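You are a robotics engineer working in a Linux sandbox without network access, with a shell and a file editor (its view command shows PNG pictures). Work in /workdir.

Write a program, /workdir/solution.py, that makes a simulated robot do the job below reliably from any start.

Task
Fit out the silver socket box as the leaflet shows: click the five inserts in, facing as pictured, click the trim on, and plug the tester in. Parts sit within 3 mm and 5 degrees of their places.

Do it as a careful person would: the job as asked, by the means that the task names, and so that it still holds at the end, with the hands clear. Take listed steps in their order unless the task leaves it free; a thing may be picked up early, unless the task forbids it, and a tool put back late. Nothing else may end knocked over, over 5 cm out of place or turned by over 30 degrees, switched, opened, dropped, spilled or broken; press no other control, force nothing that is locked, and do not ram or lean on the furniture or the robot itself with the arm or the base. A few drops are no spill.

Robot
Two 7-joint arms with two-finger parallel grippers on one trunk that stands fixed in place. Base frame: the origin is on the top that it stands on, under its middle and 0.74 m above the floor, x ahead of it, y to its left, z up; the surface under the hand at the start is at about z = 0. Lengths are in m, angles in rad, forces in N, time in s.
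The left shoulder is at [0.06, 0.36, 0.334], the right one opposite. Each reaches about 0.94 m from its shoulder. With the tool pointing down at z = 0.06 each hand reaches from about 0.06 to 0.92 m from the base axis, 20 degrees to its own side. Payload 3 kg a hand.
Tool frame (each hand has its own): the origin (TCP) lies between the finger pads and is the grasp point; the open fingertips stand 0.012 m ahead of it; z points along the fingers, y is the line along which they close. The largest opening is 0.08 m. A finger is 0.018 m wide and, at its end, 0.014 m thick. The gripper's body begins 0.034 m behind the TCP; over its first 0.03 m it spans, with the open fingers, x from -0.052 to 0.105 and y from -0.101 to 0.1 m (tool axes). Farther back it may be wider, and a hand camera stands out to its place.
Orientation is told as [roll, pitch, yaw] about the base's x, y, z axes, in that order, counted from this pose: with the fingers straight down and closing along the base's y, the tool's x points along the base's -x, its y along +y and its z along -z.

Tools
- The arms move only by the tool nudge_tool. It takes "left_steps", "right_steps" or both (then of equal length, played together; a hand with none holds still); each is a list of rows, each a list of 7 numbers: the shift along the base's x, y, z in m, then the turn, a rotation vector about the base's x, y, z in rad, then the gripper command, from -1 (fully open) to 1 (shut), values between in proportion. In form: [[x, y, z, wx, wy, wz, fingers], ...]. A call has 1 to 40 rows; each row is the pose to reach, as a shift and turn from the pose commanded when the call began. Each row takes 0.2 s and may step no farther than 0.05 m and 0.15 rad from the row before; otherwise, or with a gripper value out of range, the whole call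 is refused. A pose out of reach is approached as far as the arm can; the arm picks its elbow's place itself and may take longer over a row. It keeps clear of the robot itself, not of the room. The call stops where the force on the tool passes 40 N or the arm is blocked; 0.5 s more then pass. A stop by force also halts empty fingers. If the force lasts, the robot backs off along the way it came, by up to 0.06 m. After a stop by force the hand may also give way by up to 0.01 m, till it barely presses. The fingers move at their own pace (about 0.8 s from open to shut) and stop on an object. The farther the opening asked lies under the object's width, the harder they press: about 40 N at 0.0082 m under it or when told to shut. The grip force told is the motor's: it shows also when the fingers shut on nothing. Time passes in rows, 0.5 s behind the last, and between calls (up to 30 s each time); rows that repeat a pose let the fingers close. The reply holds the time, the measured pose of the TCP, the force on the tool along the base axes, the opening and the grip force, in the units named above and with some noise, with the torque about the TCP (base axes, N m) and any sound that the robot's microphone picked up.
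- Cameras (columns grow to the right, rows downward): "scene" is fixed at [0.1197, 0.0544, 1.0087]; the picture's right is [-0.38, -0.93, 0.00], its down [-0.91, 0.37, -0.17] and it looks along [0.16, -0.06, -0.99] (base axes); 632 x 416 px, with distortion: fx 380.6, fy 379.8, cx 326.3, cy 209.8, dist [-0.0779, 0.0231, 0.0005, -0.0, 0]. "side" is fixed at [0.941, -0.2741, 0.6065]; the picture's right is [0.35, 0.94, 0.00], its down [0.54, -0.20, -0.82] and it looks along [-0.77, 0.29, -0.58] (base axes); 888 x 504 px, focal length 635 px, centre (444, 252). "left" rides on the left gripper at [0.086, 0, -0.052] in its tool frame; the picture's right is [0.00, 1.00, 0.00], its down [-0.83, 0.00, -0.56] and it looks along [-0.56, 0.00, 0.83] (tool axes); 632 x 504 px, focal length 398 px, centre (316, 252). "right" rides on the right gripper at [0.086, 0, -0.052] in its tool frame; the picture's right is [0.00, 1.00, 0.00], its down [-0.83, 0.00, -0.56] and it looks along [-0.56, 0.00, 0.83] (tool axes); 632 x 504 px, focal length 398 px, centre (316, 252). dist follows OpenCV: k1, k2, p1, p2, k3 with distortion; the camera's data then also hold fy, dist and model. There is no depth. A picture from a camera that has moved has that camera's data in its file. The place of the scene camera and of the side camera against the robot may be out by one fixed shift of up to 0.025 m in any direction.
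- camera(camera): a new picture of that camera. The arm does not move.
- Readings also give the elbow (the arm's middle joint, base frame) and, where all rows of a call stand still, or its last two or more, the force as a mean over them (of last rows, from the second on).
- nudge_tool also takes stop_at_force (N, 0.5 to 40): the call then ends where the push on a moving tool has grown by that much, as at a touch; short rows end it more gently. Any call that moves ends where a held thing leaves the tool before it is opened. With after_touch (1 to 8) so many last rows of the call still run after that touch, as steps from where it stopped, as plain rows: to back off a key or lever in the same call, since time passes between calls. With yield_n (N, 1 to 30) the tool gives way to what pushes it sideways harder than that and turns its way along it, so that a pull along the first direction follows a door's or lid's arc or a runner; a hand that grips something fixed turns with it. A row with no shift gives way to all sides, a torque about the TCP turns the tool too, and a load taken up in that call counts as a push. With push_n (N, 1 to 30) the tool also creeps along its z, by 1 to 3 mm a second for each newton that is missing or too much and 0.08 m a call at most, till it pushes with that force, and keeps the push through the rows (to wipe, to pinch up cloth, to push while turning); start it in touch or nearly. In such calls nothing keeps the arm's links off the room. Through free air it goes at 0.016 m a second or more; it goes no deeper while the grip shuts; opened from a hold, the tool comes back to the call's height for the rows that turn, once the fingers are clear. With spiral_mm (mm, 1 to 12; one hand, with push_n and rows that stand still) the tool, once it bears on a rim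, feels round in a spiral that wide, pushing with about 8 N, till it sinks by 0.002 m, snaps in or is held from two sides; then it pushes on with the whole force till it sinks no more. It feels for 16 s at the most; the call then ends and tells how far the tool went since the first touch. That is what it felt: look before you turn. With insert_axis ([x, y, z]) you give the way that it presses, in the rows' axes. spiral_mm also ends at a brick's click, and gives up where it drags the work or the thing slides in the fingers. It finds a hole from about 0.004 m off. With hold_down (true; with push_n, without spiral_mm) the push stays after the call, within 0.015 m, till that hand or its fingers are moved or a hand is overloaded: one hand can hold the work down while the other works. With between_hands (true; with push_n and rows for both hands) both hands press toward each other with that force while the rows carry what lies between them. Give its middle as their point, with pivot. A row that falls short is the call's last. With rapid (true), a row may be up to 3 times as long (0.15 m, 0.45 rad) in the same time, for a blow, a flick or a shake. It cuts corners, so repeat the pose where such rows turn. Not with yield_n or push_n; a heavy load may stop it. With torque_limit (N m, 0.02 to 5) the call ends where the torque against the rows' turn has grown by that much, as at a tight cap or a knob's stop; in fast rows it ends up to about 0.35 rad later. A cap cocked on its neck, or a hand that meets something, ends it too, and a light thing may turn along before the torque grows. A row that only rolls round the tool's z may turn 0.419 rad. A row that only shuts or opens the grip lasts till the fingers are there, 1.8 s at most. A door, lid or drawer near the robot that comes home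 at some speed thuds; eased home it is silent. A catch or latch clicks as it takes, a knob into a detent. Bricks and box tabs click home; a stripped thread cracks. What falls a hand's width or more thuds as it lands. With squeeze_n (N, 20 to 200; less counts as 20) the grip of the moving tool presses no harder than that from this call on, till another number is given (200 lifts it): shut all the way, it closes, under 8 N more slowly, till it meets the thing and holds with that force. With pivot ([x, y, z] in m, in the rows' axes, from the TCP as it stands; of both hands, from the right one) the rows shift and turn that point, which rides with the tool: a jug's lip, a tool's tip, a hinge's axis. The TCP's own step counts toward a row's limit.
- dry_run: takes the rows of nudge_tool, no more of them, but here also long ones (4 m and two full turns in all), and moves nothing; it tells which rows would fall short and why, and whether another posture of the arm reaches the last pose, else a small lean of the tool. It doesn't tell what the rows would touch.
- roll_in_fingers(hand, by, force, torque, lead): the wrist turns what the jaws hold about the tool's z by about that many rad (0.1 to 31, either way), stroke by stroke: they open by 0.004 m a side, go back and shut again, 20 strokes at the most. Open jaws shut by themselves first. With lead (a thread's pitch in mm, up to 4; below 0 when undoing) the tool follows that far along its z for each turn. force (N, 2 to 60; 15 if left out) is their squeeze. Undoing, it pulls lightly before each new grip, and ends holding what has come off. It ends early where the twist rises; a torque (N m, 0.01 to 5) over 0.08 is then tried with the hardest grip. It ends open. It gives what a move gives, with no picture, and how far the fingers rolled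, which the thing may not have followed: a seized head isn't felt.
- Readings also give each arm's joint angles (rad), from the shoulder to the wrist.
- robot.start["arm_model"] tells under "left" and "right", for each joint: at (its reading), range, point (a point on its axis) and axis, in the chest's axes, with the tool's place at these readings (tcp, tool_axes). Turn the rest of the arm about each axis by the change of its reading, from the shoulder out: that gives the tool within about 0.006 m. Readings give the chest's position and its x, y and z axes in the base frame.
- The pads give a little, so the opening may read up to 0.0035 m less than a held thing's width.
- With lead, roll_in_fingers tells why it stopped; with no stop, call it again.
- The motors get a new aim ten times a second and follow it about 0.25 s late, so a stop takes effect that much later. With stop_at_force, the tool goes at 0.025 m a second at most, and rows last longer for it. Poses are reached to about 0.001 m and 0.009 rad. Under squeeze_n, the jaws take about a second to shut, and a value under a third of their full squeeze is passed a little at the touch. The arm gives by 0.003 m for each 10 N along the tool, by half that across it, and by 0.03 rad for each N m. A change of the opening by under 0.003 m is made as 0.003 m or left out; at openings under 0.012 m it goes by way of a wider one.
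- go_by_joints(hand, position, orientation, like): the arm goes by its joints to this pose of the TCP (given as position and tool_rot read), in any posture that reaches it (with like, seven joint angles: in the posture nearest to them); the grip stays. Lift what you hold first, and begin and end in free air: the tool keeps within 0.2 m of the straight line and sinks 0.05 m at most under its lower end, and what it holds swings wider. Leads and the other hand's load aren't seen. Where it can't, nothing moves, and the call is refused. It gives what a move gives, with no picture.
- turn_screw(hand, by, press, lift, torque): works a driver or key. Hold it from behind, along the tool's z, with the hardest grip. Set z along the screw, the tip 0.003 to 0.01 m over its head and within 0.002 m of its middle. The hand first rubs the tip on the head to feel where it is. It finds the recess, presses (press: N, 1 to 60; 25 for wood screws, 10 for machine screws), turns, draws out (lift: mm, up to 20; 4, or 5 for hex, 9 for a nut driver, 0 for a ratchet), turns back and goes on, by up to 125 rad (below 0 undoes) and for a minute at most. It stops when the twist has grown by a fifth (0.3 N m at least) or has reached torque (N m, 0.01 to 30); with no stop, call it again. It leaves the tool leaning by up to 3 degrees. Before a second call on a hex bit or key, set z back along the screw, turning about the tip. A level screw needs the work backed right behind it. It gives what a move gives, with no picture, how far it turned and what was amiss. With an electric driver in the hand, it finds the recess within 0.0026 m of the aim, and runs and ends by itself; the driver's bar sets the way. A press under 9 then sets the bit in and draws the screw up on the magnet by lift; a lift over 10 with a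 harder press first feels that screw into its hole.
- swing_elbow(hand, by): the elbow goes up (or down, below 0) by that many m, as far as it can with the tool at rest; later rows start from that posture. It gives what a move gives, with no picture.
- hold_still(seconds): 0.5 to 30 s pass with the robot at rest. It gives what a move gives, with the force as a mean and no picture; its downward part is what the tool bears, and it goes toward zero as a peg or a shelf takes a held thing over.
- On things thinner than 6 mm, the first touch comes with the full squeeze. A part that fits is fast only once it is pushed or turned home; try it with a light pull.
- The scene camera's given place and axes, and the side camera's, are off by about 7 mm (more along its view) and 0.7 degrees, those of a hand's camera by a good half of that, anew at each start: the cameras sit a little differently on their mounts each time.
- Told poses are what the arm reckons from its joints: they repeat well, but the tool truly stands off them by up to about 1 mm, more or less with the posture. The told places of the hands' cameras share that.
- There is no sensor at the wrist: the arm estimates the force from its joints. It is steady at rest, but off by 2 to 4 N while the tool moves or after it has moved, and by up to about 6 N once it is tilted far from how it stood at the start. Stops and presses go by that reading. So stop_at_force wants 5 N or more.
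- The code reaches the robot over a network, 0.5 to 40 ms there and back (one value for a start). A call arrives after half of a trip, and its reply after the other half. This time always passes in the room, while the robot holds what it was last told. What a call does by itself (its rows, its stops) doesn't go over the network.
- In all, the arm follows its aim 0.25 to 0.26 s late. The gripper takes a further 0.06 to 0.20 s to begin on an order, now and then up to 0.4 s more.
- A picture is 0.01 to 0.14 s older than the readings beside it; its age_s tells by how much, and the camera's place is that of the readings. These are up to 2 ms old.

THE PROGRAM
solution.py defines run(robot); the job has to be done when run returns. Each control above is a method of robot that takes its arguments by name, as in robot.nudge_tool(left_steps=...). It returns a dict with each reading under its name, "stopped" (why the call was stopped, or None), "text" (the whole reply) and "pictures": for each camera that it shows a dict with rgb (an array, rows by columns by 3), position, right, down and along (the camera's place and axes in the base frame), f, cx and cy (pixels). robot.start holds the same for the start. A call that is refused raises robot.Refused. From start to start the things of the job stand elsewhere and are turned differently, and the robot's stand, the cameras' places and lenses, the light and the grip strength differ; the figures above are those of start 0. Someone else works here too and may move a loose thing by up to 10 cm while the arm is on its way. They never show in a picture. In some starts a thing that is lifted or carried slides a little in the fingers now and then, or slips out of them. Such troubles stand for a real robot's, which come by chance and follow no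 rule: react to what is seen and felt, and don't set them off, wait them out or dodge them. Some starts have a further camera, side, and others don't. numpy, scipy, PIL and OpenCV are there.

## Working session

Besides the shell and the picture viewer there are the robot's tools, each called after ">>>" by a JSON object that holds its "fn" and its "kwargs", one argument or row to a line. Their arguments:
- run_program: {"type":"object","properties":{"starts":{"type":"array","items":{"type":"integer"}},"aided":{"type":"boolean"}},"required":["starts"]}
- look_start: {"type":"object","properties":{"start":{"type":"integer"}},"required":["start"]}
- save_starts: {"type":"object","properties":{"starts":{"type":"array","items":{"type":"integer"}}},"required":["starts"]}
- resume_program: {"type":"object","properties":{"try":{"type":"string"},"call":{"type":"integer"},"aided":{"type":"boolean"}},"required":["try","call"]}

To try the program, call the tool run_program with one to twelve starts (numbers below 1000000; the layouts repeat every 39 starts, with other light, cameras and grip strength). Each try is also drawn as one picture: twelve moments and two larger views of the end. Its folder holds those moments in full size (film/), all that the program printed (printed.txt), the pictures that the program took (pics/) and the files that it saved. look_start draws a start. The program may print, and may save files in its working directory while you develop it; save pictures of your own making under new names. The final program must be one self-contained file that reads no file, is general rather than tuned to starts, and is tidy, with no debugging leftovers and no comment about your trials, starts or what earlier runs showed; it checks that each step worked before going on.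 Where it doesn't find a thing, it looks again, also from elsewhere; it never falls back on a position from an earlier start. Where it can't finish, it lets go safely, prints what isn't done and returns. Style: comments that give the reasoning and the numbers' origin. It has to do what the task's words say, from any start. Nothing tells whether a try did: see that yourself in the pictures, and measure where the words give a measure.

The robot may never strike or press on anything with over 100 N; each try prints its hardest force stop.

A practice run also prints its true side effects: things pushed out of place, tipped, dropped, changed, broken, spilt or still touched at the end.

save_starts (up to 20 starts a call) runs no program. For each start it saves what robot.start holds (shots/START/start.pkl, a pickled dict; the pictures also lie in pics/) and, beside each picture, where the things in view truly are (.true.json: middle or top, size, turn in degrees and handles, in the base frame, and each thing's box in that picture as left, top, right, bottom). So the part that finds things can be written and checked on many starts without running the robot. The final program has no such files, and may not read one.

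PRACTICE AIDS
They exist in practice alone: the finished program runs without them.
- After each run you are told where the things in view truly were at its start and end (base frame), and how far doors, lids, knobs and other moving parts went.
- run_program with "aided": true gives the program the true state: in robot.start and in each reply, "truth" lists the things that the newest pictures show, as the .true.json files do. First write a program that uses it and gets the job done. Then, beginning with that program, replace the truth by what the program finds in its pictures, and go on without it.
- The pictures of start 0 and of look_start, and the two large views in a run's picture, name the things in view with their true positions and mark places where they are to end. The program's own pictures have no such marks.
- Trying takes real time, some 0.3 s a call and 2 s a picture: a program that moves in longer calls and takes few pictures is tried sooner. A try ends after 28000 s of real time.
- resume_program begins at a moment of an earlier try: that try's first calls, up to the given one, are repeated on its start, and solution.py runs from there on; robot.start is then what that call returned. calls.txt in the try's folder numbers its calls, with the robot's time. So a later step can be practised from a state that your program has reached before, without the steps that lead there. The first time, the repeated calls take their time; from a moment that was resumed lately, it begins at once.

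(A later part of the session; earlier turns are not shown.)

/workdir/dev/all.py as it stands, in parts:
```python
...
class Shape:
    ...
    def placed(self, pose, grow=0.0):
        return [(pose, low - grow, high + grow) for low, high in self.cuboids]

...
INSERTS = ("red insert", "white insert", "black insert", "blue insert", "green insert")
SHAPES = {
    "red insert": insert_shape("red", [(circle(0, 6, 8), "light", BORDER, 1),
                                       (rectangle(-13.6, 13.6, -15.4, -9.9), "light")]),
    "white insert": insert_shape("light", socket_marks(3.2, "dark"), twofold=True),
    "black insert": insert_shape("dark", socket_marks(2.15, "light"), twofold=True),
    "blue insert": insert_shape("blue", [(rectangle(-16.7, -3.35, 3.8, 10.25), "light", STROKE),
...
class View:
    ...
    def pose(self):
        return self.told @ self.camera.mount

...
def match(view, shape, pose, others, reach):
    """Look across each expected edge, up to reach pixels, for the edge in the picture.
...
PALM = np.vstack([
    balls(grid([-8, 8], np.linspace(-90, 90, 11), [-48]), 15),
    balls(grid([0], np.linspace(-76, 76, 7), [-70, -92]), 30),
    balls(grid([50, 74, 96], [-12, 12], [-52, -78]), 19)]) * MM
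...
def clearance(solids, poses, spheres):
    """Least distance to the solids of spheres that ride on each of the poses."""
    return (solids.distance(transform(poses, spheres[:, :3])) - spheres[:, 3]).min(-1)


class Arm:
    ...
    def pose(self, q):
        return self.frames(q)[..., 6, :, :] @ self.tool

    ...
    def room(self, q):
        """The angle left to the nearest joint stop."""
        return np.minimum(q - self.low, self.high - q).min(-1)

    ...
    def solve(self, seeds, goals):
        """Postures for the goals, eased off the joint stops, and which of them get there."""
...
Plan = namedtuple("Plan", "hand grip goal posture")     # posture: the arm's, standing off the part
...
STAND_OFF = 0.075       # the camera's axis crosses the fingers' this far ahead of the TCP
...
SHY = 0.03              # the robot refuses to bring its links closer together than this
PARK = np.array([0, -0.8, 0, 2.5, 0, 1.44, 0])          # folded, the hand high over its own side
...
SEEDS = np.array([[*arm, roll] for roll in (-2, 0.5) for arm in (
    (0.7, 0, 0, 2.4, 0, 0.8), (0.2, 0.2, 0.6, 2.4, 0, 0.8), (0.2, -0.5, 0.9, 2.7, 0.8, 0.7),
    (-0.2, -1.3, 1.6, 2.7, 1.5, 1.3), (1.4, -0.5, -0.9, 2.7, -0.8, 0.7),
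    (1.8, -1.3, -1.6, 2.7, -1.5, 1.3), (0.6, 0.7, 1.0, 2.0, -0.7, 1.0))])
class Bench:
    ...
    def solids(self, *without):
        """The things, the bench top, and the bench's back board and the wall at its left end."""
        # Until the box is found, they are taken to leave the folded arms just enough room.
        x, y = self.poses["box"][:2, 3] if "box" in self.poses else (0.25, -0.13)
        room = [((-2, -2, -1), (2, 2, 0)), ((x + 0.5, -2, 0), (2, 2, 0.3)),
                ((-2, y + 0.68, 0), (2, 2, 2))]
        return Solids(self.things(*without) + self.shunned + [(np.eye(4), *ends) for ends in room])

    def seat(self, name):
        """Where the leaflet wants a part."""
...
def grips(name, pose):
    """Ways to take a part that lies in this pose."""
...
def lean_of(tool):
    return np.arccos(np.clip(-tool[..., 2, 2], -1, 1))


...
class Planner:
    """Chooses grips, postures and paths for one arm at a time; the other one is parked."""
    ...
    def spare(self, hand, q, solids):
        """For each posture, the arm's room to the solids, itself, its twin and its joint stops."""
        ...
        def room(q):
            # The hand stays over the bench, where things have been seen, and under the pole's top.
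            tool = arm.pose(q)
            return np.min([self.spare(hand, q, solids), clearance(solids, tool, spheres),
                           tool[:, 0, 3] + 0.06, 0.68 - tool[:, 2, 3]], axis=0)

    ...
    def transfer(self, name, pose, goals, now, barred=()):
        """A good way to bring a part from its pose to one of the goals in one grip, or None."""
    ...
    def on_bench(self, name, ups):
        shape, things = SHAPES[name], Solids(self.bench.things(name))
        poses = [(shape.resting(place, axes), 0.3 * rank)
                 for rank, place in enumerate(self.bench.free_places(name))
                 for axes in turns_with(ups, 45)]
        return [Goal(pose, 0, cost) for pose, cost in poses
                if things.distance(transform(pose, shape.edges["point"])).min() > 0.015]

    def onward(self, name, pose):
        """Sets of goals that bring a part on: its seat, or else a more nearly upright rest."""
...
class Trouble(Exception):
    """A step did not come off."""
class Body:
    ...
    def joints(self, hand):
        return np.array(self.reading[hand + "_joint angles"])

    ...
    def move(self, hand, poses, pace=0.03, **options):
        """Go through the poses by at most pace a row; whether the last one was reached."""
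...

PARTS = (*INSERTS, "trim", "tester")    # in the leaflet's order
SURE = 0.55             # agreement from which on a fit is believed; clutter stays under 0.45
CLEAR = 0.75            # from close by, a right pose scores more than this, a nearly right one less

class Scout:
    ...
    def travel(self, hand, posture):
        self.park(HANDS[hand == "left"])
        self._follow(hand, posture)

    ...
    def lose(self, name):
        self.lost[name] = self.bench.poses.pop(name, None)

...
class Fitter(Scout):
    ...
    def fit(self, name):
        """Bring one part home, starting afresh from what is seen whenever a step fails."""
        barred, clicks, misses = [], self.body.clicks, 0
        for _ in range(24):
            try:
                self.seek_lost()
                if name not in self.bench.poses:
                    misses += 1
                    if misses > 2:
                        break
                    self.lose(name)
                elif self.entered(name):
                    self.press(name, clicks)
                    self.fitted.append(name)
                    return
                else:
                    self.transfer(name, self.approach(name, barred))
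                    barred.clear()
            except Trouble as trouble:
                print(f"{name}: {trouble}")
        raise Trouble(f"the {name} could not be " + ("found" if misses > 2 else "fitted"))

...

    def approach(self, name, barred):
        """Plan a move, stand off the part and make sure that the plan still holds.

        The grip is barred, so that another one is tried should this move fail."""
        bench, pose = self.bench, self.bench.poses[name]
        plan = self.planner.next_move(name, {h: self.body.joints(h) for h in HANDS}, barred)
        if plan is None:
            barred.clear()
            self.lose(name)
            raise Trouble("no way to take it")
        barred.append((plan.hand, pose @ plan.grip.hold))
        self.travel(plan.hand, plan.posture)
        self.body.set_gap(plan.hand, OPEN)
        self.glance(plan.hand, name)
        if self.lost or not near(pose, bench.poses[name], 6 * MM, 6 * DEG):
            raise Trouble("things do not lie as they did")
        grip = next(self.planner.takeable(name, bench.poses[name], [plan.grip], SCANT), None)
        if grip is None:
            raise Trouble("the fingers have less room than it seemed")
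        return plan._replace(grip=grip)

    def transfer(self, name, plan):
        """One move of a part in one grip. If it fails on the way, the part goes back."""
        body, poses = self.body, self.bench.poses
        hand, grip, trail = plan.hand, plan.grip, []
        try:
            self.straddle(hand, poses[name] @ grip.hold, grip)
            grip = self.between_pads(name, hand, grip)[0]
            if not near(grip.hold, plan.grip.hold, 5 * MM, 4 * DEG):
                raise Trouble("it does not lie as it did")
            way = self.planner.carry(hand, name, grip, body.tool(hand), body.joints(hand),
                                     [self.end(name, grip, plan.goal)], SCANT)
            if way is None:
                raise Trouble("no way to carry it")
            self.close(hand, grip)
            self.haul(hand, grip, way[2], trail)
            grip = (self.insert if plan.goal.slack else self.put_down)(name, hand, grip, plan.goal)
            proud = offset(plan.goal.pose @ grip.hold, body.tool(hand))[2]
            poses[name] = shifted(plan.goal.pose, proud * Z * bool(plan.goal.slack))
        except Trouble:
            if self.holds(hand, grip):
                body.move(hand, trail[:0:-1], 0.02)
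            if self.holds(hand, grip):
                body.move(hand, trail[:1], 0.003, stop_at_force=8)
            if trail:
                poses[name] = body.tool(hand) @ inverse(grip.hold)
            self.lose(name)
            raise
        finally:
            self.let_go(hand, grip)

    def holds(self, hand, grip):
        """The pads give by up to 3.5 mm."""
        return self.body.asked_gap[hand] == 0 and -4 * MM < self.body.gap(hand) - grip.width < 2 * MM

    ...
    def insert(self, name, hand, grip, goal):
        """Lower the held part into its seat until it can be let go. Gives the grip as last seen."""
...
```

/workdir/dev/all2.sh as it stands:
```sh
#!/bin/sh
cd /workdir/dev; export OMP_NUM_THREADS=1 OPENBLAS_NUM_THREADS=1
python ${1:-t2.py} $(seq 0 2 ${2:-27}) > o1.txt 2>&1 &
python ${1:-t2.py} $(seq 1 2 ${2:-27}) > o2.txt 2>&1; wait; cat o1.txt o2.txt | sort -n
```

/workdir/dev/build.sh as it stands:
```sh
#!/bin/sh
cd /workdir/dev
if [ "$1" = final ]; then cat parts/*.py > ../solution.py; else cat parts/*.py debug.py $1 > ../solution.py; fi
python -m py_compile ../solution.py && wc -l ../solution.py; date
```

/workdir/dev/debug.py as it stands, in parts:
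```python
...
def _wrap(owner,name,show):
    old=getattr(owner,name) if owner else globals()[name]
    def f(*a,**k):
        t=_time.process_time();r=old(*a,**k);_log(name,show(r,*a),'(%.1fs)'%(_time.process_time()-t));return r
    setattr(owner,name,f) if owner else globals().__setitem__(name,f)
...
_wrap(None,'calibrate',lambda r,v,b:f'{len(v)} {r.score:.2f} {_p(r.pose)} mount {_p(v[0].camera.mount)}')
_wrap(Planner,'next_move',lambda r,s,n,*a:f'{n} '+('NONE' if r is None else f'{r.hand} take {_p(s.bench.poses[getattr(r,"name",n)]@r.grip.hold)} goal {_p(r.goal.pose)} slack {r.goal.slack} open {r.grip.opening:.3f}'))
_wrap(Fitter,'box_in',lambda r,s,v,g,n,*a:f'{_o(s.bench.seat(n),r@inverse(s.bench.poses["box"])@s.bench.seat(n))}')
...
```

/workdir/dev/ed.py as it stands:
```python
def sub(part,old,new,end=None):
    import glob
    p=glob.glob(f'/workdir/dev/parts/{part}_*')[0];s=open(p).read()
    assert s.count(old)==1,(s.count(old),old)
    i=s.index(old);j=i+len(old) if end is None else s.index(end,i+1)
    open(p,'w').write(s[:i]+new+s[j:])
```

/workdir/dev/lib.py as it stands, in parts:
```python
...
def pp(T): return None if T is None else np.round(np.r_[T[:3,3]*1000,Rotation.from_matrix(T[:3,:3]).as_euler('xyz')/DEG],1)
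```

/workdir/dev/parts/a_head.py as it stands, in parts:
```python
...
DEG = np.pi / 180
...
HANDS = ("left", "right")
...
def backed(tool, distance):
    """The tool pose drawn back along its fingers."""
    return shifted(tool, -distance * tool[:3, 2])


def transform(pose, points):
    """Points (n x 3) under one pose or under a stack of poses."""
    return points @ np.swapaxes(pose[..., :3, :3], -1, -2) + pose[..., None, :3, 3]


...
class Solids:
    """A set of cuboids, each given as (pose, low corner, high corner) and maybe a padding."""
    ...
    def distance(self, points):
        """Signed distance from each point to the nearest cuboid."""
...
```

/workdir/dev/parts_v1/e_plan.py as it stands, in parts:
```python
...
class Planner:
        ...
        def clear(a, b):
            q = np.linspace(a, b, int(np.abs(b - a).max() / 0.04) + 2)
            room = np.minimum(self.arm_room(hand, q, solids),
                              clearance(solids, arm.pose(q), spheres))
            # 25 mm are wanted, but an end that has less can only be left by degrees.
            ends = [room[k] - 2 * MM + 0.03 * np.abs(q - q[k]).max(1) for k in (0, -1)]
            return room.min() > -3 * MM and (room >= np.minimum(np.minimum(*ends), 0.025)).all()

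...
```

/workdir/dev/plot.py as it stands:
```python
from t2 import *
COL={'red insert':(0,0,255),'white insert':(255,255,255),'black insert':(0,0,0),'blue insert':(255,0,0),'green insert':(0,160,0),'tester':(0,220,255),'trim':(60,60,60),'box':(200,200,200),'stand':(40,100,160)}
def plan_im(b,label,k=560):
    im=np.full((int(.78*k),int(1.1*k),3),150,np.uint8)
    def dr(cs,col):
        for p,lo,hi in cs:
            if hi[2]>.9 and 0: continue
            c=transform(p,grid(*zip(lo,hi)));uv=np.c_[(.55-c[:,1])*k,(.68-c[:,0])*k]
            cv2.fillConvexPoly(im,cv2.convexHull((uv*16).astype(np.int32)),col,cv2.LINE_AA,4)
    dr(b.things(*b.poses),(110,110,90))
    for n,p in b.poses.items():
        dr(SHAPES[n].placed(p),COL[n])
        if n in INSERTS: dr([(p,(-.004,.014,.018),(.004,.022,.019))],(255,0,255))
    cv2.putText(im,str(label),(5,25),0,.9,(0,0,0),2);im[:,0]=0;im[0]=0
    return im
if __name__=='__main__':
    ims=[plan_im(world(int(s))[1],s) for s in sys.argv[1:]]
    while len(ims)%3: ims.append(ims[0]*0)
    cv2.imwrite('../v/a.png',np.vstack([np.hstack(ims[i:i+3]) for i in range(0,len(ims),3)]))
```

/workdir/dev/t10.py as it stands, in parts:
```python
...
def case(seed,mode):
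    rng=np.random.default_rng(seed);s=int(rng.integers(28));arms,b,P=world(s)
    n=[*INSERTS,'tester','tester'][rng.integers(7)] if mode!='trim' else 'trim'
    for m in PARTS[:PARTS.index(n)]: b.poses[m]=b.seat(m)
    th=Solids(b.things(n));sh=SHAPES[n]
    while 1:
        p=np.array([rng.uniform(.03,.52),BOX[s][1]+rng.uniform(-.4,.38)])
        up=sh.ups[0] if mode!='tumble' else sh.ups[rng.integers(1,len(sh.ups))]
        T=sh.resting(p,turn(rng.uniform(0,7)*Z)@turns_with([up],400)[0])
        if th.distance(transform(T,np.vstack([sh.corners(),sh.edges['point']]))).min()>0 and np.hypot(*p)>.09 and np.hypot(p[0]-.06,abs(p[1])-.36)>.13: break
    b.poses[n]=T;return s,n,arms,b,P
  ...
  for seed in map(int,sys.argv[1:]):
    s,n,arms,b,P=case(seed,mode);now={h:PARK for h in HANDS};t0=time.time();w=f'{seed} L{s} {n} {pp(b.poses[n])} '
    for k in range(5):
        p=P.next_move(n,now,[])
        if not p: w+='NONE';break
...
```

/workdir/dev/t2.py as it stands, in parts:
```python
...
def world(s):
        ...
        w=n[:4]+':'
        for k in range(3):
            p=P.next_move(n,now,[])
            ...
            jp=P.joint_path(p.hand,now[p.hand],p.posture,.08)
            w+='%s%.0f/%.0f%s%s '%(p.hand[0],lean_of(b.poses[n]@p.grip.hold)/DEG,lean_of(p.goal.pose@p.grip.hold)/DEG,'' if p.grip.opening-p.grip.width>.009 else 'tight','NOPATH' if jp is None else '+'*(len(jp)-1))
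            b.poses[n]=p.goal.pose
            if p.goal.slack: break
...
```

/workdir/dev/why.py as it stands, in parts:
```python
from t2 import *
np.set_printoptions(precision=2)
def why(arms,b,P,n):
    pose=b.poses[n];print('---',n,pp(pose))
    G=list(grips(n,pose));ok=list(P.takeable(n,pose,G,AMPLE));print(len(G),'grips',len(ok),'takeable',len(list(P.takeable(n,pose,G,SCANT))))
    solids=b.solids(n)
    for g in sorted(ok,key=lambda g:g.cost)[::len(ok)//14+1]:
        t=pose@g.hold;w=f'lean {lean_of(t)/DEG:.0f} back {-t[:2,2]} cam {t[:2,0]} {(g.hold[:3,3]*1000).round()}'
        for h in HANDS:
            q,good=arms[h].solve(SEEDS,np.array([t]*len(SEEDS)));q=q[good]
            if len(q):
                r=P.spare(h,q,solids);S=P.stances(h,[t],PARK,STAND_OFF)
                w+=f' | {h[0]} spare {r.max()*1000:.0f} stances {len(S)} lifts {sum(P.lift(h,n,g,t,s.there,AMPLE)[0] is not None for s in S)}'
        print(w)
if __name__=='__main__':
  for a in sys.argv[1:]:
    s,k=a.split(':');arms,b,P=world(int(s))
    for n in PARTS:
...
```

```bash
cd /workdir/dev; cat ed.py lg.sh ctx.sh lib.py mkres.py; ls ../shots/5 ../shots/5/pics
```

```text
def sub(part,old,new,end=None):
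    import glob
    p=glob.glob(f'/workdir/dev/parts/{part}_*')[0];s=open(p).read()
    assert s.count(old)==1,(s.count(old),old)
    i=s.index(old);j=i+len(old) if end is None else s.index(end,i+1)
    open(p,'w').write(s[:i]+new+s[j:])
#!/bin/sh
# lg.sh run [from-pattern]: condensed log
awk -v p="${2:-.}" '$0~p{on=1} on' /workdir/runs/$1*/log.txt | grep -v '^       true \|go_by.*  dq 0.0\| camera ' | sed 's/stopped in row \([0-9]*\) ([a-z]* hand): the force on the tool changed.*tool got/TOUCH r\1/; s/; the commanded pose is now the measured one//; s/  */ /g; s/(0.[0-9]s)//' | cut -c1-170
#!/bin/sh
# ctx.sh run pattern before after [count]
grep -v ' camera \|true socket box\|true trim rest\|true keypad' /workdir/runs/$1*/log.txt | grep -B$3 -A$4 -m${5:-1} "$2" | sed 's/stopped in row \([0-9]*\) ([a-z]* hand): the force on the tool changed.*tool got/TOUCH r\1/; s/; the commanded pose is now the measured one//; s/  */ /g; s/(0.[0-9]s)//' | cut -c1-170
from common import *
import glob as _g
exec(compile(''.join(open(f).read() for f in sorted(_g.glob('/workdir/dev/parts/*.py'))),'/workdir/dev/all.py','exec'))
open('/workdir/dev/all.py','w').write(''.join(open(f).read() for f in sorted(_g.glob('/workdir/dev/parts/*.py'))))
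CAM=pose_at(CAMERA_AT,turn(turn_vector(np.array([[0,1,0],[-.8268,0,-.5625],CAMERA_ALONG]).T)))
def mkview(f,cam,gap=.08):
    p=loadpic(f);told=pose_at(p['position'],turn(turn_vector(np.array([p['right'],p['down'],p['along']]).T)))
    v=View(p,cam,gap);v.raw=p['rgb'];v.file=f;return v
TN={'red insert':'red breaker insert','white insert':'white socket insert','black insert':'black socket insert','blue insert':'blue charger insert','green insert':'green network insert','tester':'yellow socket tester','trim':'black trim frame','stand':'tester stand'}
def tpose(T,n):
    t=T.get(TN[n])
    if not t: return None
    R=turn(t['yaw']*DEG*Z)
    if n=='tester': R=R@turn(t['tilt']*DEG*X); return pose_at(t['centre']+R[:,2]*.01,R)
    return pose_at(t['centre'],R)
def err(n,a,b):
    o=min([offset(b@pose_at(axes=turn(k*np.pi*Z)),a) for k in range(1+SHAPES[n].twofold)],key=lambda o:np.linalg.norm(o[3:]))
    return np.round(np.r_[o[:3]*1000,o[3:]/DEG],1)
def draw(v,items,k=2,crop=None,others=()):
    im=cv2.resize(np.clip(v.rgb[:,:,::-1]*150,0,255).astype(np.uint8),None,fx=k,fy=k,interpolation=cv2.INTER_CUBIC)
    for n,p in items:
        m=match(v,SHAPES[n],p,others,3)
        for uv,mi,tr in zip(v.project(m.edges['point']),m.miss,m.trust):
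            cv2.circle(im,tuple(((uv+.5)*k-.5).round().astype(int).tolist()),1,(0,255,0) if tr>.5 and abs(mi)<1 else (0,255,255) if tr>.5 else (255,0,255),-1)
    if crop is not None:
        c=((v.project(items[0][1][:3,3])+.5)*k);im=cv2.getRectSubPix(im,(crop,crop),tuple(c.tolist()))
    return im[::-1,::-1]
def runviews(run):
    d=sorted(glob.glob(f'/workdir/runs/{run}')+[]or glob.glob(f'/workdir/runs/{run}*'))[0];L=pickle.load(open(d+'/views.pkl','rb'))
    fs=[f for f in sorted(glob.glob(d+'/pics/*.png'),key=lambda f:int(f.split('/')[-1].split('_')[0])) if '/000_' not in f]
    return {l[0]:(f,l) for f,l in zip(fs[-len(L):],L)}
def getview(RV,n,s=0):
    f,(k,h,tool,gap,mount,grey,poses,leaf,rest,fitted,q)=RV[n];c=Camera(inverse(tool)@told_pose(loadpic(f)));c.mount=mount;c.grey=grey
    v=View(loadpic(f),c,gap);v.hand=h;v.q=q;v.fitted=fitted;v.file=f;v.gap=gap
    S=start(s);arms={h:Arm(S['arm_model'][h],pose_at(S['chest position'])) for h in HANDS}
    b=Bench([a.shoulder for a in arms.values()]);b.poses=dict(poses);b.leaflet=leaf;b.rest=rest;v.bench=b;v.arms=arms
    return v
def pp(T): return None if T is None else np.round(np.r_[T[:3,3]*1000,Rotation.from_matrix(T[:3,:3]).as_euler('xyz')/DEG],1)
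# mkres.py run camcall snippet.py -> res.py (restores the state stored at that camera call, then runs snippet(f))
import sys,glob,pickle,base64
d=glob.glob(f'/workdir/runs/{sys.argv[1]}*')[0];L=pickle.load(open(d+'/views.pkl','rb'));n=int(sys.argv[2])
L=[l for l in L if l[0]<=n];cams={l[1]:(l[4].tolist(),l[5].tolist()) for l in L};l=L[-1]
st=dict(cams=cams,poses={k:v.tolist() for k,v in l[6].items()},leaf=l[7].tolist(),rest=l[8].tolist(),fitted=l[9])
open('/workdir/dev/res.py','w').write(f'''
_ST={st!r}
{open(sys.argv[3]).read()}
def _run(robot):
    f=Fitter(robot)
    for h,(m,g) in _ST['cams'].items(): f.body.cameras[h].mount=np.array(m);f.body.cameras[h].grey=np.array(g,np.float32)
    f.bench.poses={{k:np.array(v) for k,v in _ST['poses'].items()}};f.bench.leaflet=np.array(_ST['leaf']);f.bench.rest=np.array(_ST['rest']);f.fitted=_ST['fitted']
    for h in HANDS: f.body.asked_gap[h]=f.body.gap(h)
    snippet(f)
''')
../shots/5:
pics
start.pkl

../shots/5/pics:
000_left.json
000_left.png
000_left.true.json
000_right.json
000_right.png
000_right.true.json
000_scene.json
000_scene.png
000_scene.true.json
000_side.json
000_side.png
000_side.true.json
```

```bash
cd /workdir/dev; python why.py 5:white 12:white 13:white 2>&1 | cut -c1-200; python - <<'E'
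from t2 import *
for s in (5,12,13):
    a,b,P=world(s)
    print(s);[print('  ',n,pp(p)) for n,p in b.poses.items()]
E
```

```text
--- white insert [ 191.  378.   19.    0.    0. -178.]
624 grips 8 takeable 10
lean 15 back [0.26 0.01] cam [0.97 0.03] [-1.  0. 20.] | r spare -9 stances 0 lifts 0
lean 15 back [0.26 0.01] cam [0.97 0.03] [-1.  0. 25.] | r spare -10 stances 0 lifts 0
lean 0 back [-0. -0.] cam [1.   0.03] [-11.   0.  20.] | l spare -3 stances 0 lifts 0 | r spare -26 stances 0 lifts 0
lean 0 back [-0. -0.] cam [1.   0.03] [-11.   0.  25.] | r spare -26 stances 0 lifts 0
lean 15 back [0.26 0.01] cam [0.97 0.03] [10.  0. 20.] | r spare -16 stances 0 lifts 0
lean 15 back [0.26 0.01] cam [0.97 0.03] [-12.   0.  20.] | r spare -3 stances 0 lifts 0
lean 15 back [0.26 0.01] cam [0.97 0.03] [10.  0. 25.] | r spare -18 stances 0 lifts 0
lean 15 back [0.26 0.01] cam [0.97 0.03] [-12.   0.  25.] | r spare -3 stances 0 lifts 0
--- white insert [243.  59.  19.   0.   0.  99.]
624 grips 48 takeable 56
lean 0 back [-0. -0.] cam [-0.99 -0.16] [ 0.  0. 20.] | l spare 39 stances 3 lifts 3 | r spare 82 stances 3 lifts 3
lean 15 back [0.26 0.04] cam [0.95 0.15] [ 0. -1. 20.] | l spare 54 stances 8 lifts 8 | r spare 74 stances 5 lifts 5
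lean 25 back [-0.42 -0.07] cam [0.9  0.14] [ 0.  1. 20.] | l spare 49 stances 4 lifts 4 | r spare 72 stances 4 lifts 4
lean 15 back [-0.26 -0.04] cam [0.95 0.15] [ 0.  1. 25.] | l spare 47 stances 4 lifts 4 | r spare 90 stances 4 lifts 4
lean 25 back [-0.42 -0.07] cam [-0.9  -0.14] [ 0.  1. 25.] | l spare 22 stances 0 lifts 0 | r spare -0 stances 0 lifts 0
lean 45 back [-0.7  -0.11] cam [0.7  0.11] [ 0.  2. 19.] | l spare 3 stances 0 lifts 0 | r spare 3 stances 0 lifts 0
lean 35 back [-0.57 -0.09] cam [0.81 0.13] [ 0.  2. 24.] | l spare 37 stances 0 lifts 0 | r spare 37 stances 0 lifts 0
lean 15 back [0.26 0.04] cam [-0.95 -0.15] [ 0. 10. 25.] | l spare 50 stances 6 lifts 6 | r spare 80 stances 4 lifts 4
lean 25 back [0.42 0.07] cam [-0.9  -0.14] [ 0. 10. 20.] | l spare 61 stances 6 lifts 6 | r spare 67 stances 4 lifts 4
lean 25 back [-0.42 -0.07] cam [0.9  0.14] [ 0. 12. 25.] | l spare 47 stances 5 lifts 5 | r spare 63 stances 4 lifts 4
lean 35 back [-0.57 -0.09] cam [0.81 0.13] [ 0. 13. 24.] | l spare 26 stances 0 lifts 0 | r spare 26 stances 0 lifts 0
lean 45 back [-0.7  -0.11] cam [0.7  0.11] [ 0. 13. 19.] | l spare -8 stances 0 lifts 0 | r spare -8 stances 0 lifts 0
--- white insert [ 194.  293.   19.    0.    0. -161.]
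624 grips 4 takeable 11
lean 15 back [ 0.08 -0.24] cam [ 0.31 -0.91] [ 0. 12. 25.] | r spare 32 stances 3 lifts 3
lean 45 back [ 0.23 -0.67] cam [-0.23  0.67] [ 0.  2. 24.] | l spare 19 stances 2 lifts 0 | r spare 25 stances 7 lifts 5
lean 25 back [0.4  0.14] cam [0.86 0.3 ] [-1.  0. 25.] | r spare 28 stances 1 lifts 1
lean 45 back [ 0.23 -0.67] cam [-0.23  0.67] [ 0. 13. 24.] | l spare 17 stances 5 lifts 3 | r spare 33 stances 7 lifts 7
5
   red insert [ 237. -129.   19.    0.    0.   43.]
   white insert [ 191.  378.   19.    0.    0. -178.]
   black insert [458.  78.  19.   0.   0.   6.]
   blue insert [361. 341.  19.   0.   0. 105.]
   green insert [294. 419.  19.   0.   0.  98.]
   tester [ 93.8   4.1  18.   90.    0.  -46. ]
   trim [350.  87.  16.   0.   0. -97.]
   box [250. 175.  42.   0.   0. -90.]
   stand [195.  -45.   12.5   0.    0.  -90. ]
12
   red insert [ 102. -191.   19.    0.    0.  -33.]
   white insert [243.  59.  19.   0.   0.  99.]
   black insert [ 351. -188.   19.    0.    0.  -73.]
   blue insert [ 67. 189.  19.   0.   0.  79.]
   green insert [303. 313.  19.   0.   0. 168.]
   tester [157.4 191.2  18.   90.    0.  -74. ]
   trim [406. 132.  16.   0.   0. -95.]
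   box [300.  75.  42.   0.   0. -90.]
   stand [ 245.  -145.    12.5    0.     0.   -90. ]
13
   red insert [135.  16.  19.   0.   0. 114.]
   white insert [ 194.  293.   19.    0.    0. -161.]
   black insert [ 274. -128.   19.    0.    0.  -82.]
   blue insert [ 235.  393.   19.    0.    0. -152.]
   green insert [ 193.  204.   19.    0.    0. -176.]
   tester [333.4 -30.6  18.   90.    0.  147. ]
   trim [341. 190.  16.   0.   0. -89.]
   box [250. 125.  42.   0.   0. -90.]
   stand [195.  -95.   12.5   0.    0.  -90. ]
```

View /workdir/shots/5/pics/000_scene.png

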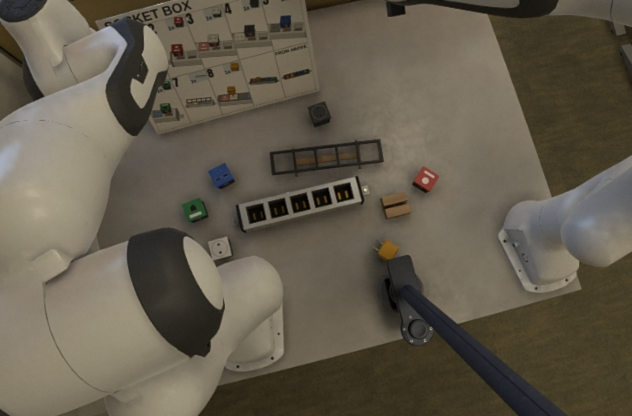

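```bash
cd /workdir/dev; cat > why4.py <<'E'
from t2 import *
np.set_printoptions(precision=2,suppress=True,linewidth=200)
arms,b,P=world(5);b.poses['red insert']=b.seat('red insert');n='white insert';pose=b.poses[n]
around=b.solids(n)
def terms(hand,q,solids):
    def body(arm, postures):
        centres = [arm.centres(postures), transform(arm.pose(postures), PALM[::2, :3])]
        return np.concatenate(centres, 1), np.r_[arm.spheres[:, 3], PALM[::2, 3]]
    def apart(a, a_radii, b, b_radii):
        between = np.linalg.norm(a[:, :, None] - b[:, None], axis=-1)
        d=(between - a_radii[:, None] - b_radii)[0]
        return d.min() - SHY,np.unravel_index(d.argmin(),d.shape)
    arm, flat = arms[hand], q.reshape(-1, 7)
    centres, radii = body(arm, flat)
    link = np.r_[arm.link, np.full(len(radii) - len(arm.link), 6)]
    links, outer, inner = (link > 0) & (link < 6), link >= 4, link == 0
    a=(solids.distance(centres[:, links]) - radii[links]).min(1)[0]
    s=apart(centres[:, outer], radii[outer], centres[:, inner], radii[inner])
    t=apart(centres[:, ~inner], radii[~inner],*body(arms[HANDS[hand == "left"]], PARK[None]))
    return f'sol {a*1e3:.0f} self {s[0]*1e3:.0f} twin {t[0]*1e3:.0f}{tuple(map(int,t[1]))} stop {arm.room(flat)[0]:.2f}'
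seen=set()
for g in grips(n,pose):
    t=pose@g.hold
    key=tuple(t[:3,:3].round(2).ravel())
    if key in seen: continue
    seen.add(key)
    way = np.array([backed(t, d) for d in (0, 0.01, 0.02, 0.035, 0.05, STAND_OFF)])
    pc=clearance(around,way,PALM).min()
    if pc<-.02: continue
    w=f'lean {lean_of(t)/DEG:.0f} back {-t[:2,2]} cam {t[:2,0]} palm {pc*1e3:.0f}'
    for h in HANDS:
        q,good=arms[h].solve(SEEDS,np.array([t]*len(SEEDS)));q=q[good]
        if len(q):
            r=P.spare(h,q,around);w+=f' | {h[0]} '+terms(h,q[r.argmax()],around)
    print(w)
E
python why4.py
```

```text
lean 0 back [-0. -0.] cam [1.   0.03] palm 5 | l sol -12 self -16 twin 422(4, 23) stop 0.02 | r sol -12 self 267 twin -30(15, 3) stop 0.41
lean 15 back [0.26 0.01] cam [0.97 0.03] palm 7 | r sol 22 self 267 twin -9(15, 3) stop 0.31
lean 25 back [0.42 0.01] cam [0.91 0.03] palm -11 | r sol 43 self 268 twin 9(15, 3) stop 0.29
lean 35 back [0.57 0.02] cam [0.82 0.03] palm -17 | l sol 55 self -40 twin 543(37, 2) stop 0.08 | r sol 55 self 268 twin 32(15, 3) stop 0.28
lean 45 back [0.71 0.02] cam [0.71 0.02] palm -17 | l sol 45 self 54 twin 386(4, 23) stop 0.08
lean 45 back [0.71 0.02] cam [-0.71 -0.02] palm -14 | l sol 45 self 7 twin 478(4, 23) stop 0.07
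lean 55 back [0.82 0.03] cam [-0.57 -0.02] palm -6 | l sol 28 self 26 twin 181(4, 2) stop 0.29
lean 65 back [0.91 0.03] cam [-0.42 -0.01] palm -15 | l sol 9 self 45 twin 179(4, 2) stop 0.30
```

```bash
cd /workdir/dev; python - <<'E'
from t2 import *
R=[]
for s in range(28):
    a,b,P=world(s)
    for n in [*INSERTS,'tester']:
        if n in b.poses:
            p=b.poses[n][:2,3];R.append((np.hypot(p[0]-.06,abs(p[1])-.36),np.hypot(*p),s,n,p.round(3)))
for r in sorted(R)[:10]: print(r)
for r in sorted(R,key=lambda r:r[1])[:8]: print(r)
print(len(R))
E
python - <<'E'
import sys;sys.path.insert(0,'/workdir/dev')
from ed import sub
sub('e','''Plan = namedtuple("Plan", "hand grip goal posture")     # posture: the arm's, standing off the part''',
'''Plan = namedtuple("Plan", "name hand grip goal posture")    # posture: standing off the part''')
sub('e','Plan(hand, grip, way[1], posture)','Plan(name, hand, grip, way[1], posture)')
sub('e','''    def next_move(self, name, now, barred):''','''    def aside(self, name, now, barred, helps):
        """A transfer to another spot of the bench, if possible to a pose that helps."""
        pose = self.bench.poses[name]
        ups = (X, -X, Y, -Y, -Z) if name == "tester" else (X, -X, Y, -Y, -Z, Z)
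        goals = self.on_bench(name, [max(ups, key=lambda up: up @ pose[2, :3])])
        for _ in range(12):
            plan = self.transfer(name, pose, goals, now, barred)
            if plan is None or helps(plan.goal.pose):
                break
            goals = [goal for goal in goals if goal is not plan.goal]
        return plan

    def own_move(self, name, now, barred):
        """The next transfer of a part: onward, or first to where it can be taken better."""
        def advance(pose, bars=()):
            plans = (self.transfer(name, pose, goals, now, bars) for goals in self.onward(name, pose))
            return next((plan for plan in plans if plan), None)

        return advance(self.bench.poses[name], barred) or self.aside(name, now, barred, advance)

    def next_move(self, name, now, barred):
        """The part's own next transfer or, if it is hemmed in, one that takes a neighbour away."""
        def frees(changes):
            bench = copy.copy(self.bench)
            bench.poses = {key: pose for key, pose in {**poses, **changes}.items() if pose is not None}
            return Planner(self.arms, bench).own_move(name, now, ())

        poses = self.bench.poses
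        plan = self.own_move(name, now, barred) or barred and self.own_move(name, now, ())
        later = [other for other in PARTS[PARTS.index(name) + 1:] if other in poses]
        later.sort(key=lambda other: Solids(SHAPES[other].placed(poses[other])).distance(poses[name][:3, 3]))
        for count, other in enumerate(later, 1):
            gone = dict.fromkeys(later[:count])
            if not plan and frees(gone):
                plans = (self.aside(other, now, barred, lambda pose: frees({**gone, other: pose}))
                         for other in reversed(gone))
                plan = next((plan for plan in plans if plan), None)
        return plan or None

''',end='\n\n\0') if False else None
E
```

```text
(np.float64(0.13223085872821064), np.float64(0.42351505286117047), 5, 'white insert', array([0.191, 0.378]))
(np.float64(0.14385061696079027), np.float64(0.23326594264915743), 8, 'green insert', array([0.083, 0.218]))
(np.float64(0.14981655449248593), np.float64(0.3514043255283008), 13, 'white insert', array([0.194, 0.293]))
(np.float64(0.1527416118809802), np.float64(0.3976053319562), 23, 'blue insert', array([0.211, 0.337]))
(np.float64(0.1578923684032892), np.float64(0.2853944638566067), 14, 'blue insert', array([0.159, 0.237]))
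(np.float64(0.1628066337714775), np.float64(0.39190049757559636), 18, 'blue insert', array([0.219, 0.325]))
(np.float64(0.16304907236779975), np.float64(0.3200390601161052), 24, 'green insert', array([0.188, 0.259]))
(np.float64(0.1636704005005181), np.float64(0.2829628950940388), 26, 'red insert', array([ 0.162, -0.232]))
(np.float64(0.1637192719260625), np.float64(0.24868453912537467), 23, 'green insert', array([0.13 , 0.212]))
(np.float64(0.16451443705644803), np.float64(0.4130193700058146), 16, 'white insert', array([0.224, 0.347]))
(np.float64(0.3575483978282187), np.float64(0.09389413592879454), 5, 'tester', array([0.094, 0.004]))
(np.float64(0.3535038896532823), np.float64(0.10239628899525606), 6, 'black insert', array([ 0.102, -0.009]))
(np.float64(0.33220024081869653), np.float64(0.11044002897500525), 16, 'black insert', array([ 0.106, -0.031]))
(np.float64(0.36161443555256473), np.float64(0.1110180165558726), 2, 'black insert', array([ 0.111, -0.002]))
(np.float64(0.35208095659947297), np.float64(0.13594484175576504), 13, 'red insert', array([0.135, 0.016]))
(np.float64(0.3307113545072198), np.float64(0.13612494260788505), 1, 'black insert', array([ 0.131, -0.037]))
(np.float64(0.25454469155729803), np.float64(0.13853880322855397), 23, 'white insert', array([0.088, 0.107]))
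(np.float64(0.33131254126579635), np.float64(0.14313629868066313), 22, 'white insert', array([0.138, 0.038]))
168
```

```bash
cd /workdir/dev; python - <<'E'
from ed import sub
import glob
p=glob.glob('parts/e_*')[0];s=open(p).read()
i=s.index('    def next_move(self')
s=s[:i]+'''    def aside(self, name, now, barred, helps):
        """A transfer to another spot of the bench, if possible to a pose that helps."""
        pose = self.bench.poses[name]
        ups = (X, -X, Y, -Y, -Z) if name == "tester" else (X, -X, Y, -Y, -Z, Z)
        goals = self.on_bench(name, [max(ups, key=lambda up: up @ pose[2, :3])])
        for _ in range(12):
            plan = self.transfer(name, pose, goals, now, barred)
            if plan is None or helps(plan.goal.pose):
                break
            goals = [goal for goal in goals if goal is not plan.goal]
        return plan

    def next_move(self, name, now, barred):
        """The next transfer of a part: onward, or first to where it can be taken better."""
        def advance(pose, bars=()):
            plans = (self.transfer(name, pose, goals, now, bars) for goals in self.onward(name, pose))
            return next((plan for plan in plans if plan), None)

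        return advance(self.bench.poses[name], barred) or self.aside(name, now, barred, advance)

    def make_room(self, name, now, barred):
        """For a part that is hemmed in, a transfer that takes one of its loose neighbours away."""
        def frees(changes):
            bench = copy.copy(self.bench)
            bench.poses = {key: pose for key, pose in {**poses, **changes}.items() if pose is not None}
            return Planner(self.arms, bench).next_move(name, now, barred)

        poses, gone = self.bench.poses, {}
        apart = {other: Solids(SHAPES[other].placed(poses[other])).distance(poses[name][:3, 3])
                 for other in PARTS[PARTS.index(name) + 1:] if other in poses}
        for nearest in sorted((other for other in apart if apart[other] < 0.2), key=apart.get):
            gone[nearest] = None
            for other in reversed(gone) if frees(gone) else ():
                if plan := self.aside(other, now, barred, lambda pose: frees({**gone, other: pose})):
                    return plan
        return None


'''
open(p,'w').write(s)
sub('g','''PARTS = (*INSERTS, "trim", "tester")    # in the leaflet's order
''','')
sub('b','''SHAPES = {
''','''PARTS = (*INSERTS, "trim", "tester")    # in the leaflet's order
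SHAPES = {
''')
sub('g','''self.transfer(name, self.approach(name, barred))''','''self.transfer(self.approach(self.choose(name, barred)))''')
sub('g','''    def approach(self, name, barred):''','''    def choose(self, name, barred):
        """Plan the next move. Its grip is barred, so that another is tried should it fail."""
        now = {hand: self.body.joints(hand) for hand in HANDS}
        plan = self.planner.next_move(name, now, barred) or self.planner.make_room(name, now, barred)
        if plan is None:
            barred.clear()
            self.lose(name)
            raise Trouble("no way to take it")
        barred.append((plan.hand, self.bench.poses[plan.name] @ plan.grip.hold))
        return plan

    def approach(self, plan):
        """Stand off the part and make sure that the plan still holds."""
        bench, name, pose = self.bench, plan.name, self.bench.poses[plan.name]
''',end='        self.travel(plan.hand, plan.posture)')
sub('g','''    def transfer(self, name, plan):
        """One move of a part in one grip. If it fails on the way, the part goes back."""
        body, poses = self.body, self.bench.poses
        hand, grip, trail = plan.hand, plan.grip, []''','''    def transfer(self, plan):
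        """One move of a part in one grip. If it fails on the way, the part goes back."""
        body, poses = self.body, self.bench.poses
        name, hand, grip, trail = plan.name, plan.hand, plan.grip, []''')
s=open('t2.py').read()
s=s.replace("p=P.next_move(n,now,[])","p=P.next_move(n,now,[]) or P.make_room(n,now,[])").replace("for k in range(3)","for k in range(5)").replace("w+='%s%.0f/%.0f%s%s '%(p.hand[0],lean_of(b.poses[n]@","w+='%s%s%.0f/%.0f%s%s '%('' if p.name==n else '['+p.name[:4]+']',p.hand[0],lean_of(b.poses[p.name]@").replace("b.poses[n]=p.goal.pose","b.poses[p.name]=p.goal.pose")
open('t2.py','w').write(s)
s=open('t10.py').read()
s=s.replace("p=P.next_move(n,now,[])","p=P.next_move(n,now,[]) or P.make_room(n,now,[])")
s=s.replace("        up=sh.ups[0]","        if mode=='base': a=rng.uniform(-2,1.2);r=rng.uniform(.115,.17);p=np.array([.06+r*np.cos(a),.36+r*np.sin(a)])\n        if mode=='pole': a=rng.uniform(-1.5,1.5);r=rng.uniform(.08,.14);p=np.array([r*np.cos(a),r*np.sin(a)])\n        up=sh.ups[0]").replace("np.hypot(*p)>.09 and np.hypot(p[0]-.06,abs(p[1])-.36)>.13","(mode in('base','pole') or np.hypot(*p)>.09 and np.hypot(p[0]-.06,abs(p[1])-.36)>.13)")
s=s.replace("w=f'{seed} L{s} {n} {pp(b.poses[n])} '","p=b.poses[n][:2,3];w=f'{seed} L{s} {n} {pp(b.poses[n])} r{np.hypot(p[0]-.06,abs(p[1])-.36):.3f} '")
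open('t10.py','w').write(s)
s=open('debug.py').read()
s=s.replace("_wrap(Planner,'next_move',","for _k in('next_move','make_room'): _wrap(Planner,_k,")
open('debug.py','w').write(s)
E
python t2.py 5 12 13; MODE=base ./all2.sh t10.py 40
```

```text
5 red :r15/15  whit:[gree]l15/15 r25/25+  blac:r0/0  blue:r0/0+  gree:l15/15  trim:r0/0  test:r65/65 l25/65  10s
12 red :l15/15  whit:r0/0  blac:l0/0  blue:l65/65 l15/15  gree:r0/0+  trim:r0/0+  test:r15/15 l45/45  13s
13 red :r0/0+  whit:r15/15  blac:r15/15  blue:l35/35  gree:r0/0  trim:r0/0  test:r0/0 r45/45  7s
0 L23 green insert [  1.3 211.4  19.    0.    0.    6.1] r0.160 NONE 2s
1 L13 blue insert [127.4 473.7  19.    0.    0.  169.8] r0.132 NONE 1s
2 L23 white insert [ 40.1 213.3  19.    0.    0.  -67.8] r0.148 r25/25  0s
3 L22 red insert [179.  343.6  19.    0.    0.  173.7] r0.120 r25/25++  1s
4 L20 tester [ 34.8 213.7  17.8  90.    0.  151. ] r0.148 NONE 2s
5 L18 tester [115.  255.7  17.8  90.    0.  153.8] r0.118 r25/25 r45/45  3s
6 L12 blue insert [ 177.8  238.4   19.     0.     0.  -106.2] r0.169 r25/25  1s
7 L26 green insert [ 97.8 234.   19.    0.    0.   -9.6] r0.132 r25/25  0s
8 L20 black insert [201.  441.4  19.    0.    0.  156.9] r0.163 l45/45  1s
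9 L11 tester [196.4 432.4  17.8  90.    0.    7.1] r0.154 l45/45 l55/35  2s
10 L21 tester [ 66.9 217.   17.8  90.    0.   54.5] r0.143 r55/35  1s
11 L3 red insert [136.2 488.3  19.    0.    0.  148. ] r0.149 NONE 1s
12 L17 white insert [ 79.3 227.2  19.    0.    0.   92.5] r0.134 r25/25  0s
13 L25 tester [163.4 493.9  17.8  90.   -0.  114.8] r0.169 l55/35  0s
14 L4 tester [ 169.7  462.7   17.8   90.     0.  -140.1] r0.150 l45/45+ l55/35  4s
15 L26 green insert [ 18.7 219.5  19.    0.    0.   58.7] r0.146 NONE 6s
16 L15 blue insert [154.3 244.4  19.    0.    0.    8.7] r0.149 r15/15  1s
17 L20 tester [146.3 267.1  17.8  90.    0.  154.7] r0.127 r15/15 l45/45  3s
18 L25 black insert [  32.4  193.9   19.     0.     0.  -133.8] r0.168 r25/25+  1s
19 L16 black insert [ 29.  231.6  19.    0.    0.  -72. ] r0.132 r25/25  0s
20 L24 white insert [ 196.3  390.6   19.     0.     0.  -103.2] r0.140 r35/35+  1s
21 L8 tester [ 38.5 211.9  17.8  90.    0.   33.4] r0.150 r45/45  0s
22 L21 black insert [199.7 372.6  19.    0.    0.   36.1] r0.140 l55/55  0s
23 L1 green insert [ 50.1 209.4  19.    0.    0.  -17.7] r0.151 r25/25 r0/0  2s
24 L10 black insert [ 195.6  305.9   19.     0.     0.  -131.5] r0.146 r15/15  0s
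25 L14 white insert [ 167.2  420.5   19.     0.     0.  -142.7] r0.123 l55/55  0s
26 L24 blue insert [ 213.5  404.3   19.     0.     0.  -140.1] r0.160 l45/45  0s
27 L0 green insert [154.7 223.4  19.    0.    0.  -43.3] r0.166 r15/15  1s
28 L18 tester [211.3 313.9  17.8  90.    0.  132.1] r0.158 l65/25  0s
29 L26 red insert [169.  462.7  19.    0.    0.   74.8] r0.150 l55/55 l15/15  4s
30 L2 white insert [217.2 343.6  19.    0.    0.  -12. ] r0.158 r15/15+  1s
31 L15 tester [194.5 288.6  17.8  90.    0.   15.9] r0.152 l55/35  0s
32 L24 white insert [171.1 445.6  19.    0.    0.  127.2] r0.140 l45/45+ l15/15  4s
33 L24 blue insert [115.3 223.4  19.    0.    0.  144. ] r0.147 r15/15  0s
34 L1 red insert [201.1 371.8  19.    0.    0.  -43.7] r0.142 r25/25+  1s
35 L2 black insert [122.  463.1  19.    0.    0.    0.4] r0.120 NONE 0s
36 L10 white insert [103.1 245.   19.    0.    0.  131.8] r0.123 r25/25  0s
37 L4 green insert [ 188.5  392.7   19.     0.     0.  -179.5] r0.133 l65/65  1s
38 L6 blue insert [226.2 365.1  19.    0.    0.   15.9] r0.166 r25/25++  1s
39 L27 blue insert [136.9 234.9  19.    0.    0.  -42.6] r0.147 l45/45  2s
40 L15 tester [ 23.9 211.3  17.8  90.    0.    9.9] r0.153 r25/25 l45/45  2s
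```

```bash
cd /workdir/dev; ./build.sh; ls ../runs | tail -50 | tr '\n' ' '; ls ../runs/029_start5; cat ../runs/029_start5/printed.txt | head -20; python - <<'E'
import glob,re,numpy as np
for f in sorted(glob.glob('/workdir/runs/*/log.txt')):
    last={}
    for l in open(f):
        m=re.match(r'\s+true (.*) \((.*)\)',l)
        if m:
            try: v=np.array(eval(m[2]),float)
            except Exception: continue
            n=m[1]
            if n in last and abs(v[2]-last[n][2])<.002 and v[2]<.022 and np.hypot(*(v-last[n])[:2])>.02:
                print(f.split('/')[3],n[:12],last[n][[0,1,3]],'->',v[[0,1,3,4]],'d %.3f r %.3f'%(np.hypot(*(v-last[n])[:2]),np.hypot(v[0]-.06,abs(v[1])-.36)))
            last[n]=v
E
```

```text
2076 ../solution.py
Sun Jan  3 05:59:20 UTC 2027
005_start9 006_start0 007_start0 008_start0 009_start0 010_start1 011_start1 012_start1 013_start1 014_start1 015_start1 016_start1 017_start1 018_start1 019_start0 019_start11 019_start14 019_start3 019_start4 019_start7 020_start4 021_start4 022_start10 023_start0 023_start11 023_start14 023_start3 023_start4 024_start11 024_start12 024_start13 024_start14 024_start2 024_start5 024_start6 024_start9 025_start13 026_start13 027_start12 028_start12 029_start12 029_start13 029_start14 029_start22 029_start23 029_start24 029_start5 029_start6 030_start24 031_start24 calls.txt
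film
film.png
log.txt
pics
printed.txt
solution.py
views.pkl
red insert: no way to carry it
white insert: no way to take it
white insert: no way to take it
white insert: no way to take it
white insert: no way to take it
white insert: no way to take it
white insert: no way to take it
white insert: no way to take it
white insert: no way to take it
white insert: no way to take it
white insert: no way to take it
white insert: no way to take it
white insert: no way to take it
white insert: no way to take it
white insert: no way to take it
white insert: no way to take it
white insert: no way to take it
white insert: no way to take it
white insert: no way to take it
white insert: no way to take it
019_start11 white socket [   0.523    0.285 -107.   ] -> [   0.483    0.238 -108.       0.   ] d 0.062 r 0.440
019_start14 blue charger [ 0.159  0.237 94.   ] -> [ 0.208  0.265 92.     0.   ] d 0.056 r 0.176
019_start3 red breaker  [   0.167   -0.181 -122.   ] -> [ 2.15e-01 -1.19e-01 -1.22e+02  0.00e+00] d 0.078 r 0.287
023_start11 blue charger [   0.211    0.123 -102.   ] -> [  0.231   0.095 -90.      0.   ] d 0.034 r 0.315
024_start12 yellow socke [  0.167   0.194 -74.   ] -> [  0.167   0.117 -73.     90.   ] d 0.077 r 0.266
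024_start9 red breaker  [   0.217   -0.275 -102.   ] -> [   0.256   -0.349 -105.       0.   ] d 0.084 r 0.196
024_start9 red breaker  [   0.256   -0.349 -105.   ] -> [   0.325   -0.226 -160.       0.   ] d 0.141 r 0.297
029_start13 red breaker  [1.35e-01 1.60e-02 1.14e+02] -> [1.53e-01 7.70e-02 1.14e+02 0.00e+00] d 0.064 r 0.298
029_start14 white socket [ 0.398  0.194 50.   ] -> [ 0.371  0.134 52.     0.   ] d 0.066 r 0.384
029_start24 black socket [   0.416   -0.399 -177.   ] -> [   0.44    -0.458 -176.       0.   ] d 0.064 r 0.392
029_start24 yellow socke [ 1.43e-01 -4.70e-02  1.36e+02] -> [ 1.59e-01 -1.00e-02  1.49e+02  9.00e+01] d 0.040 r 0.364
```

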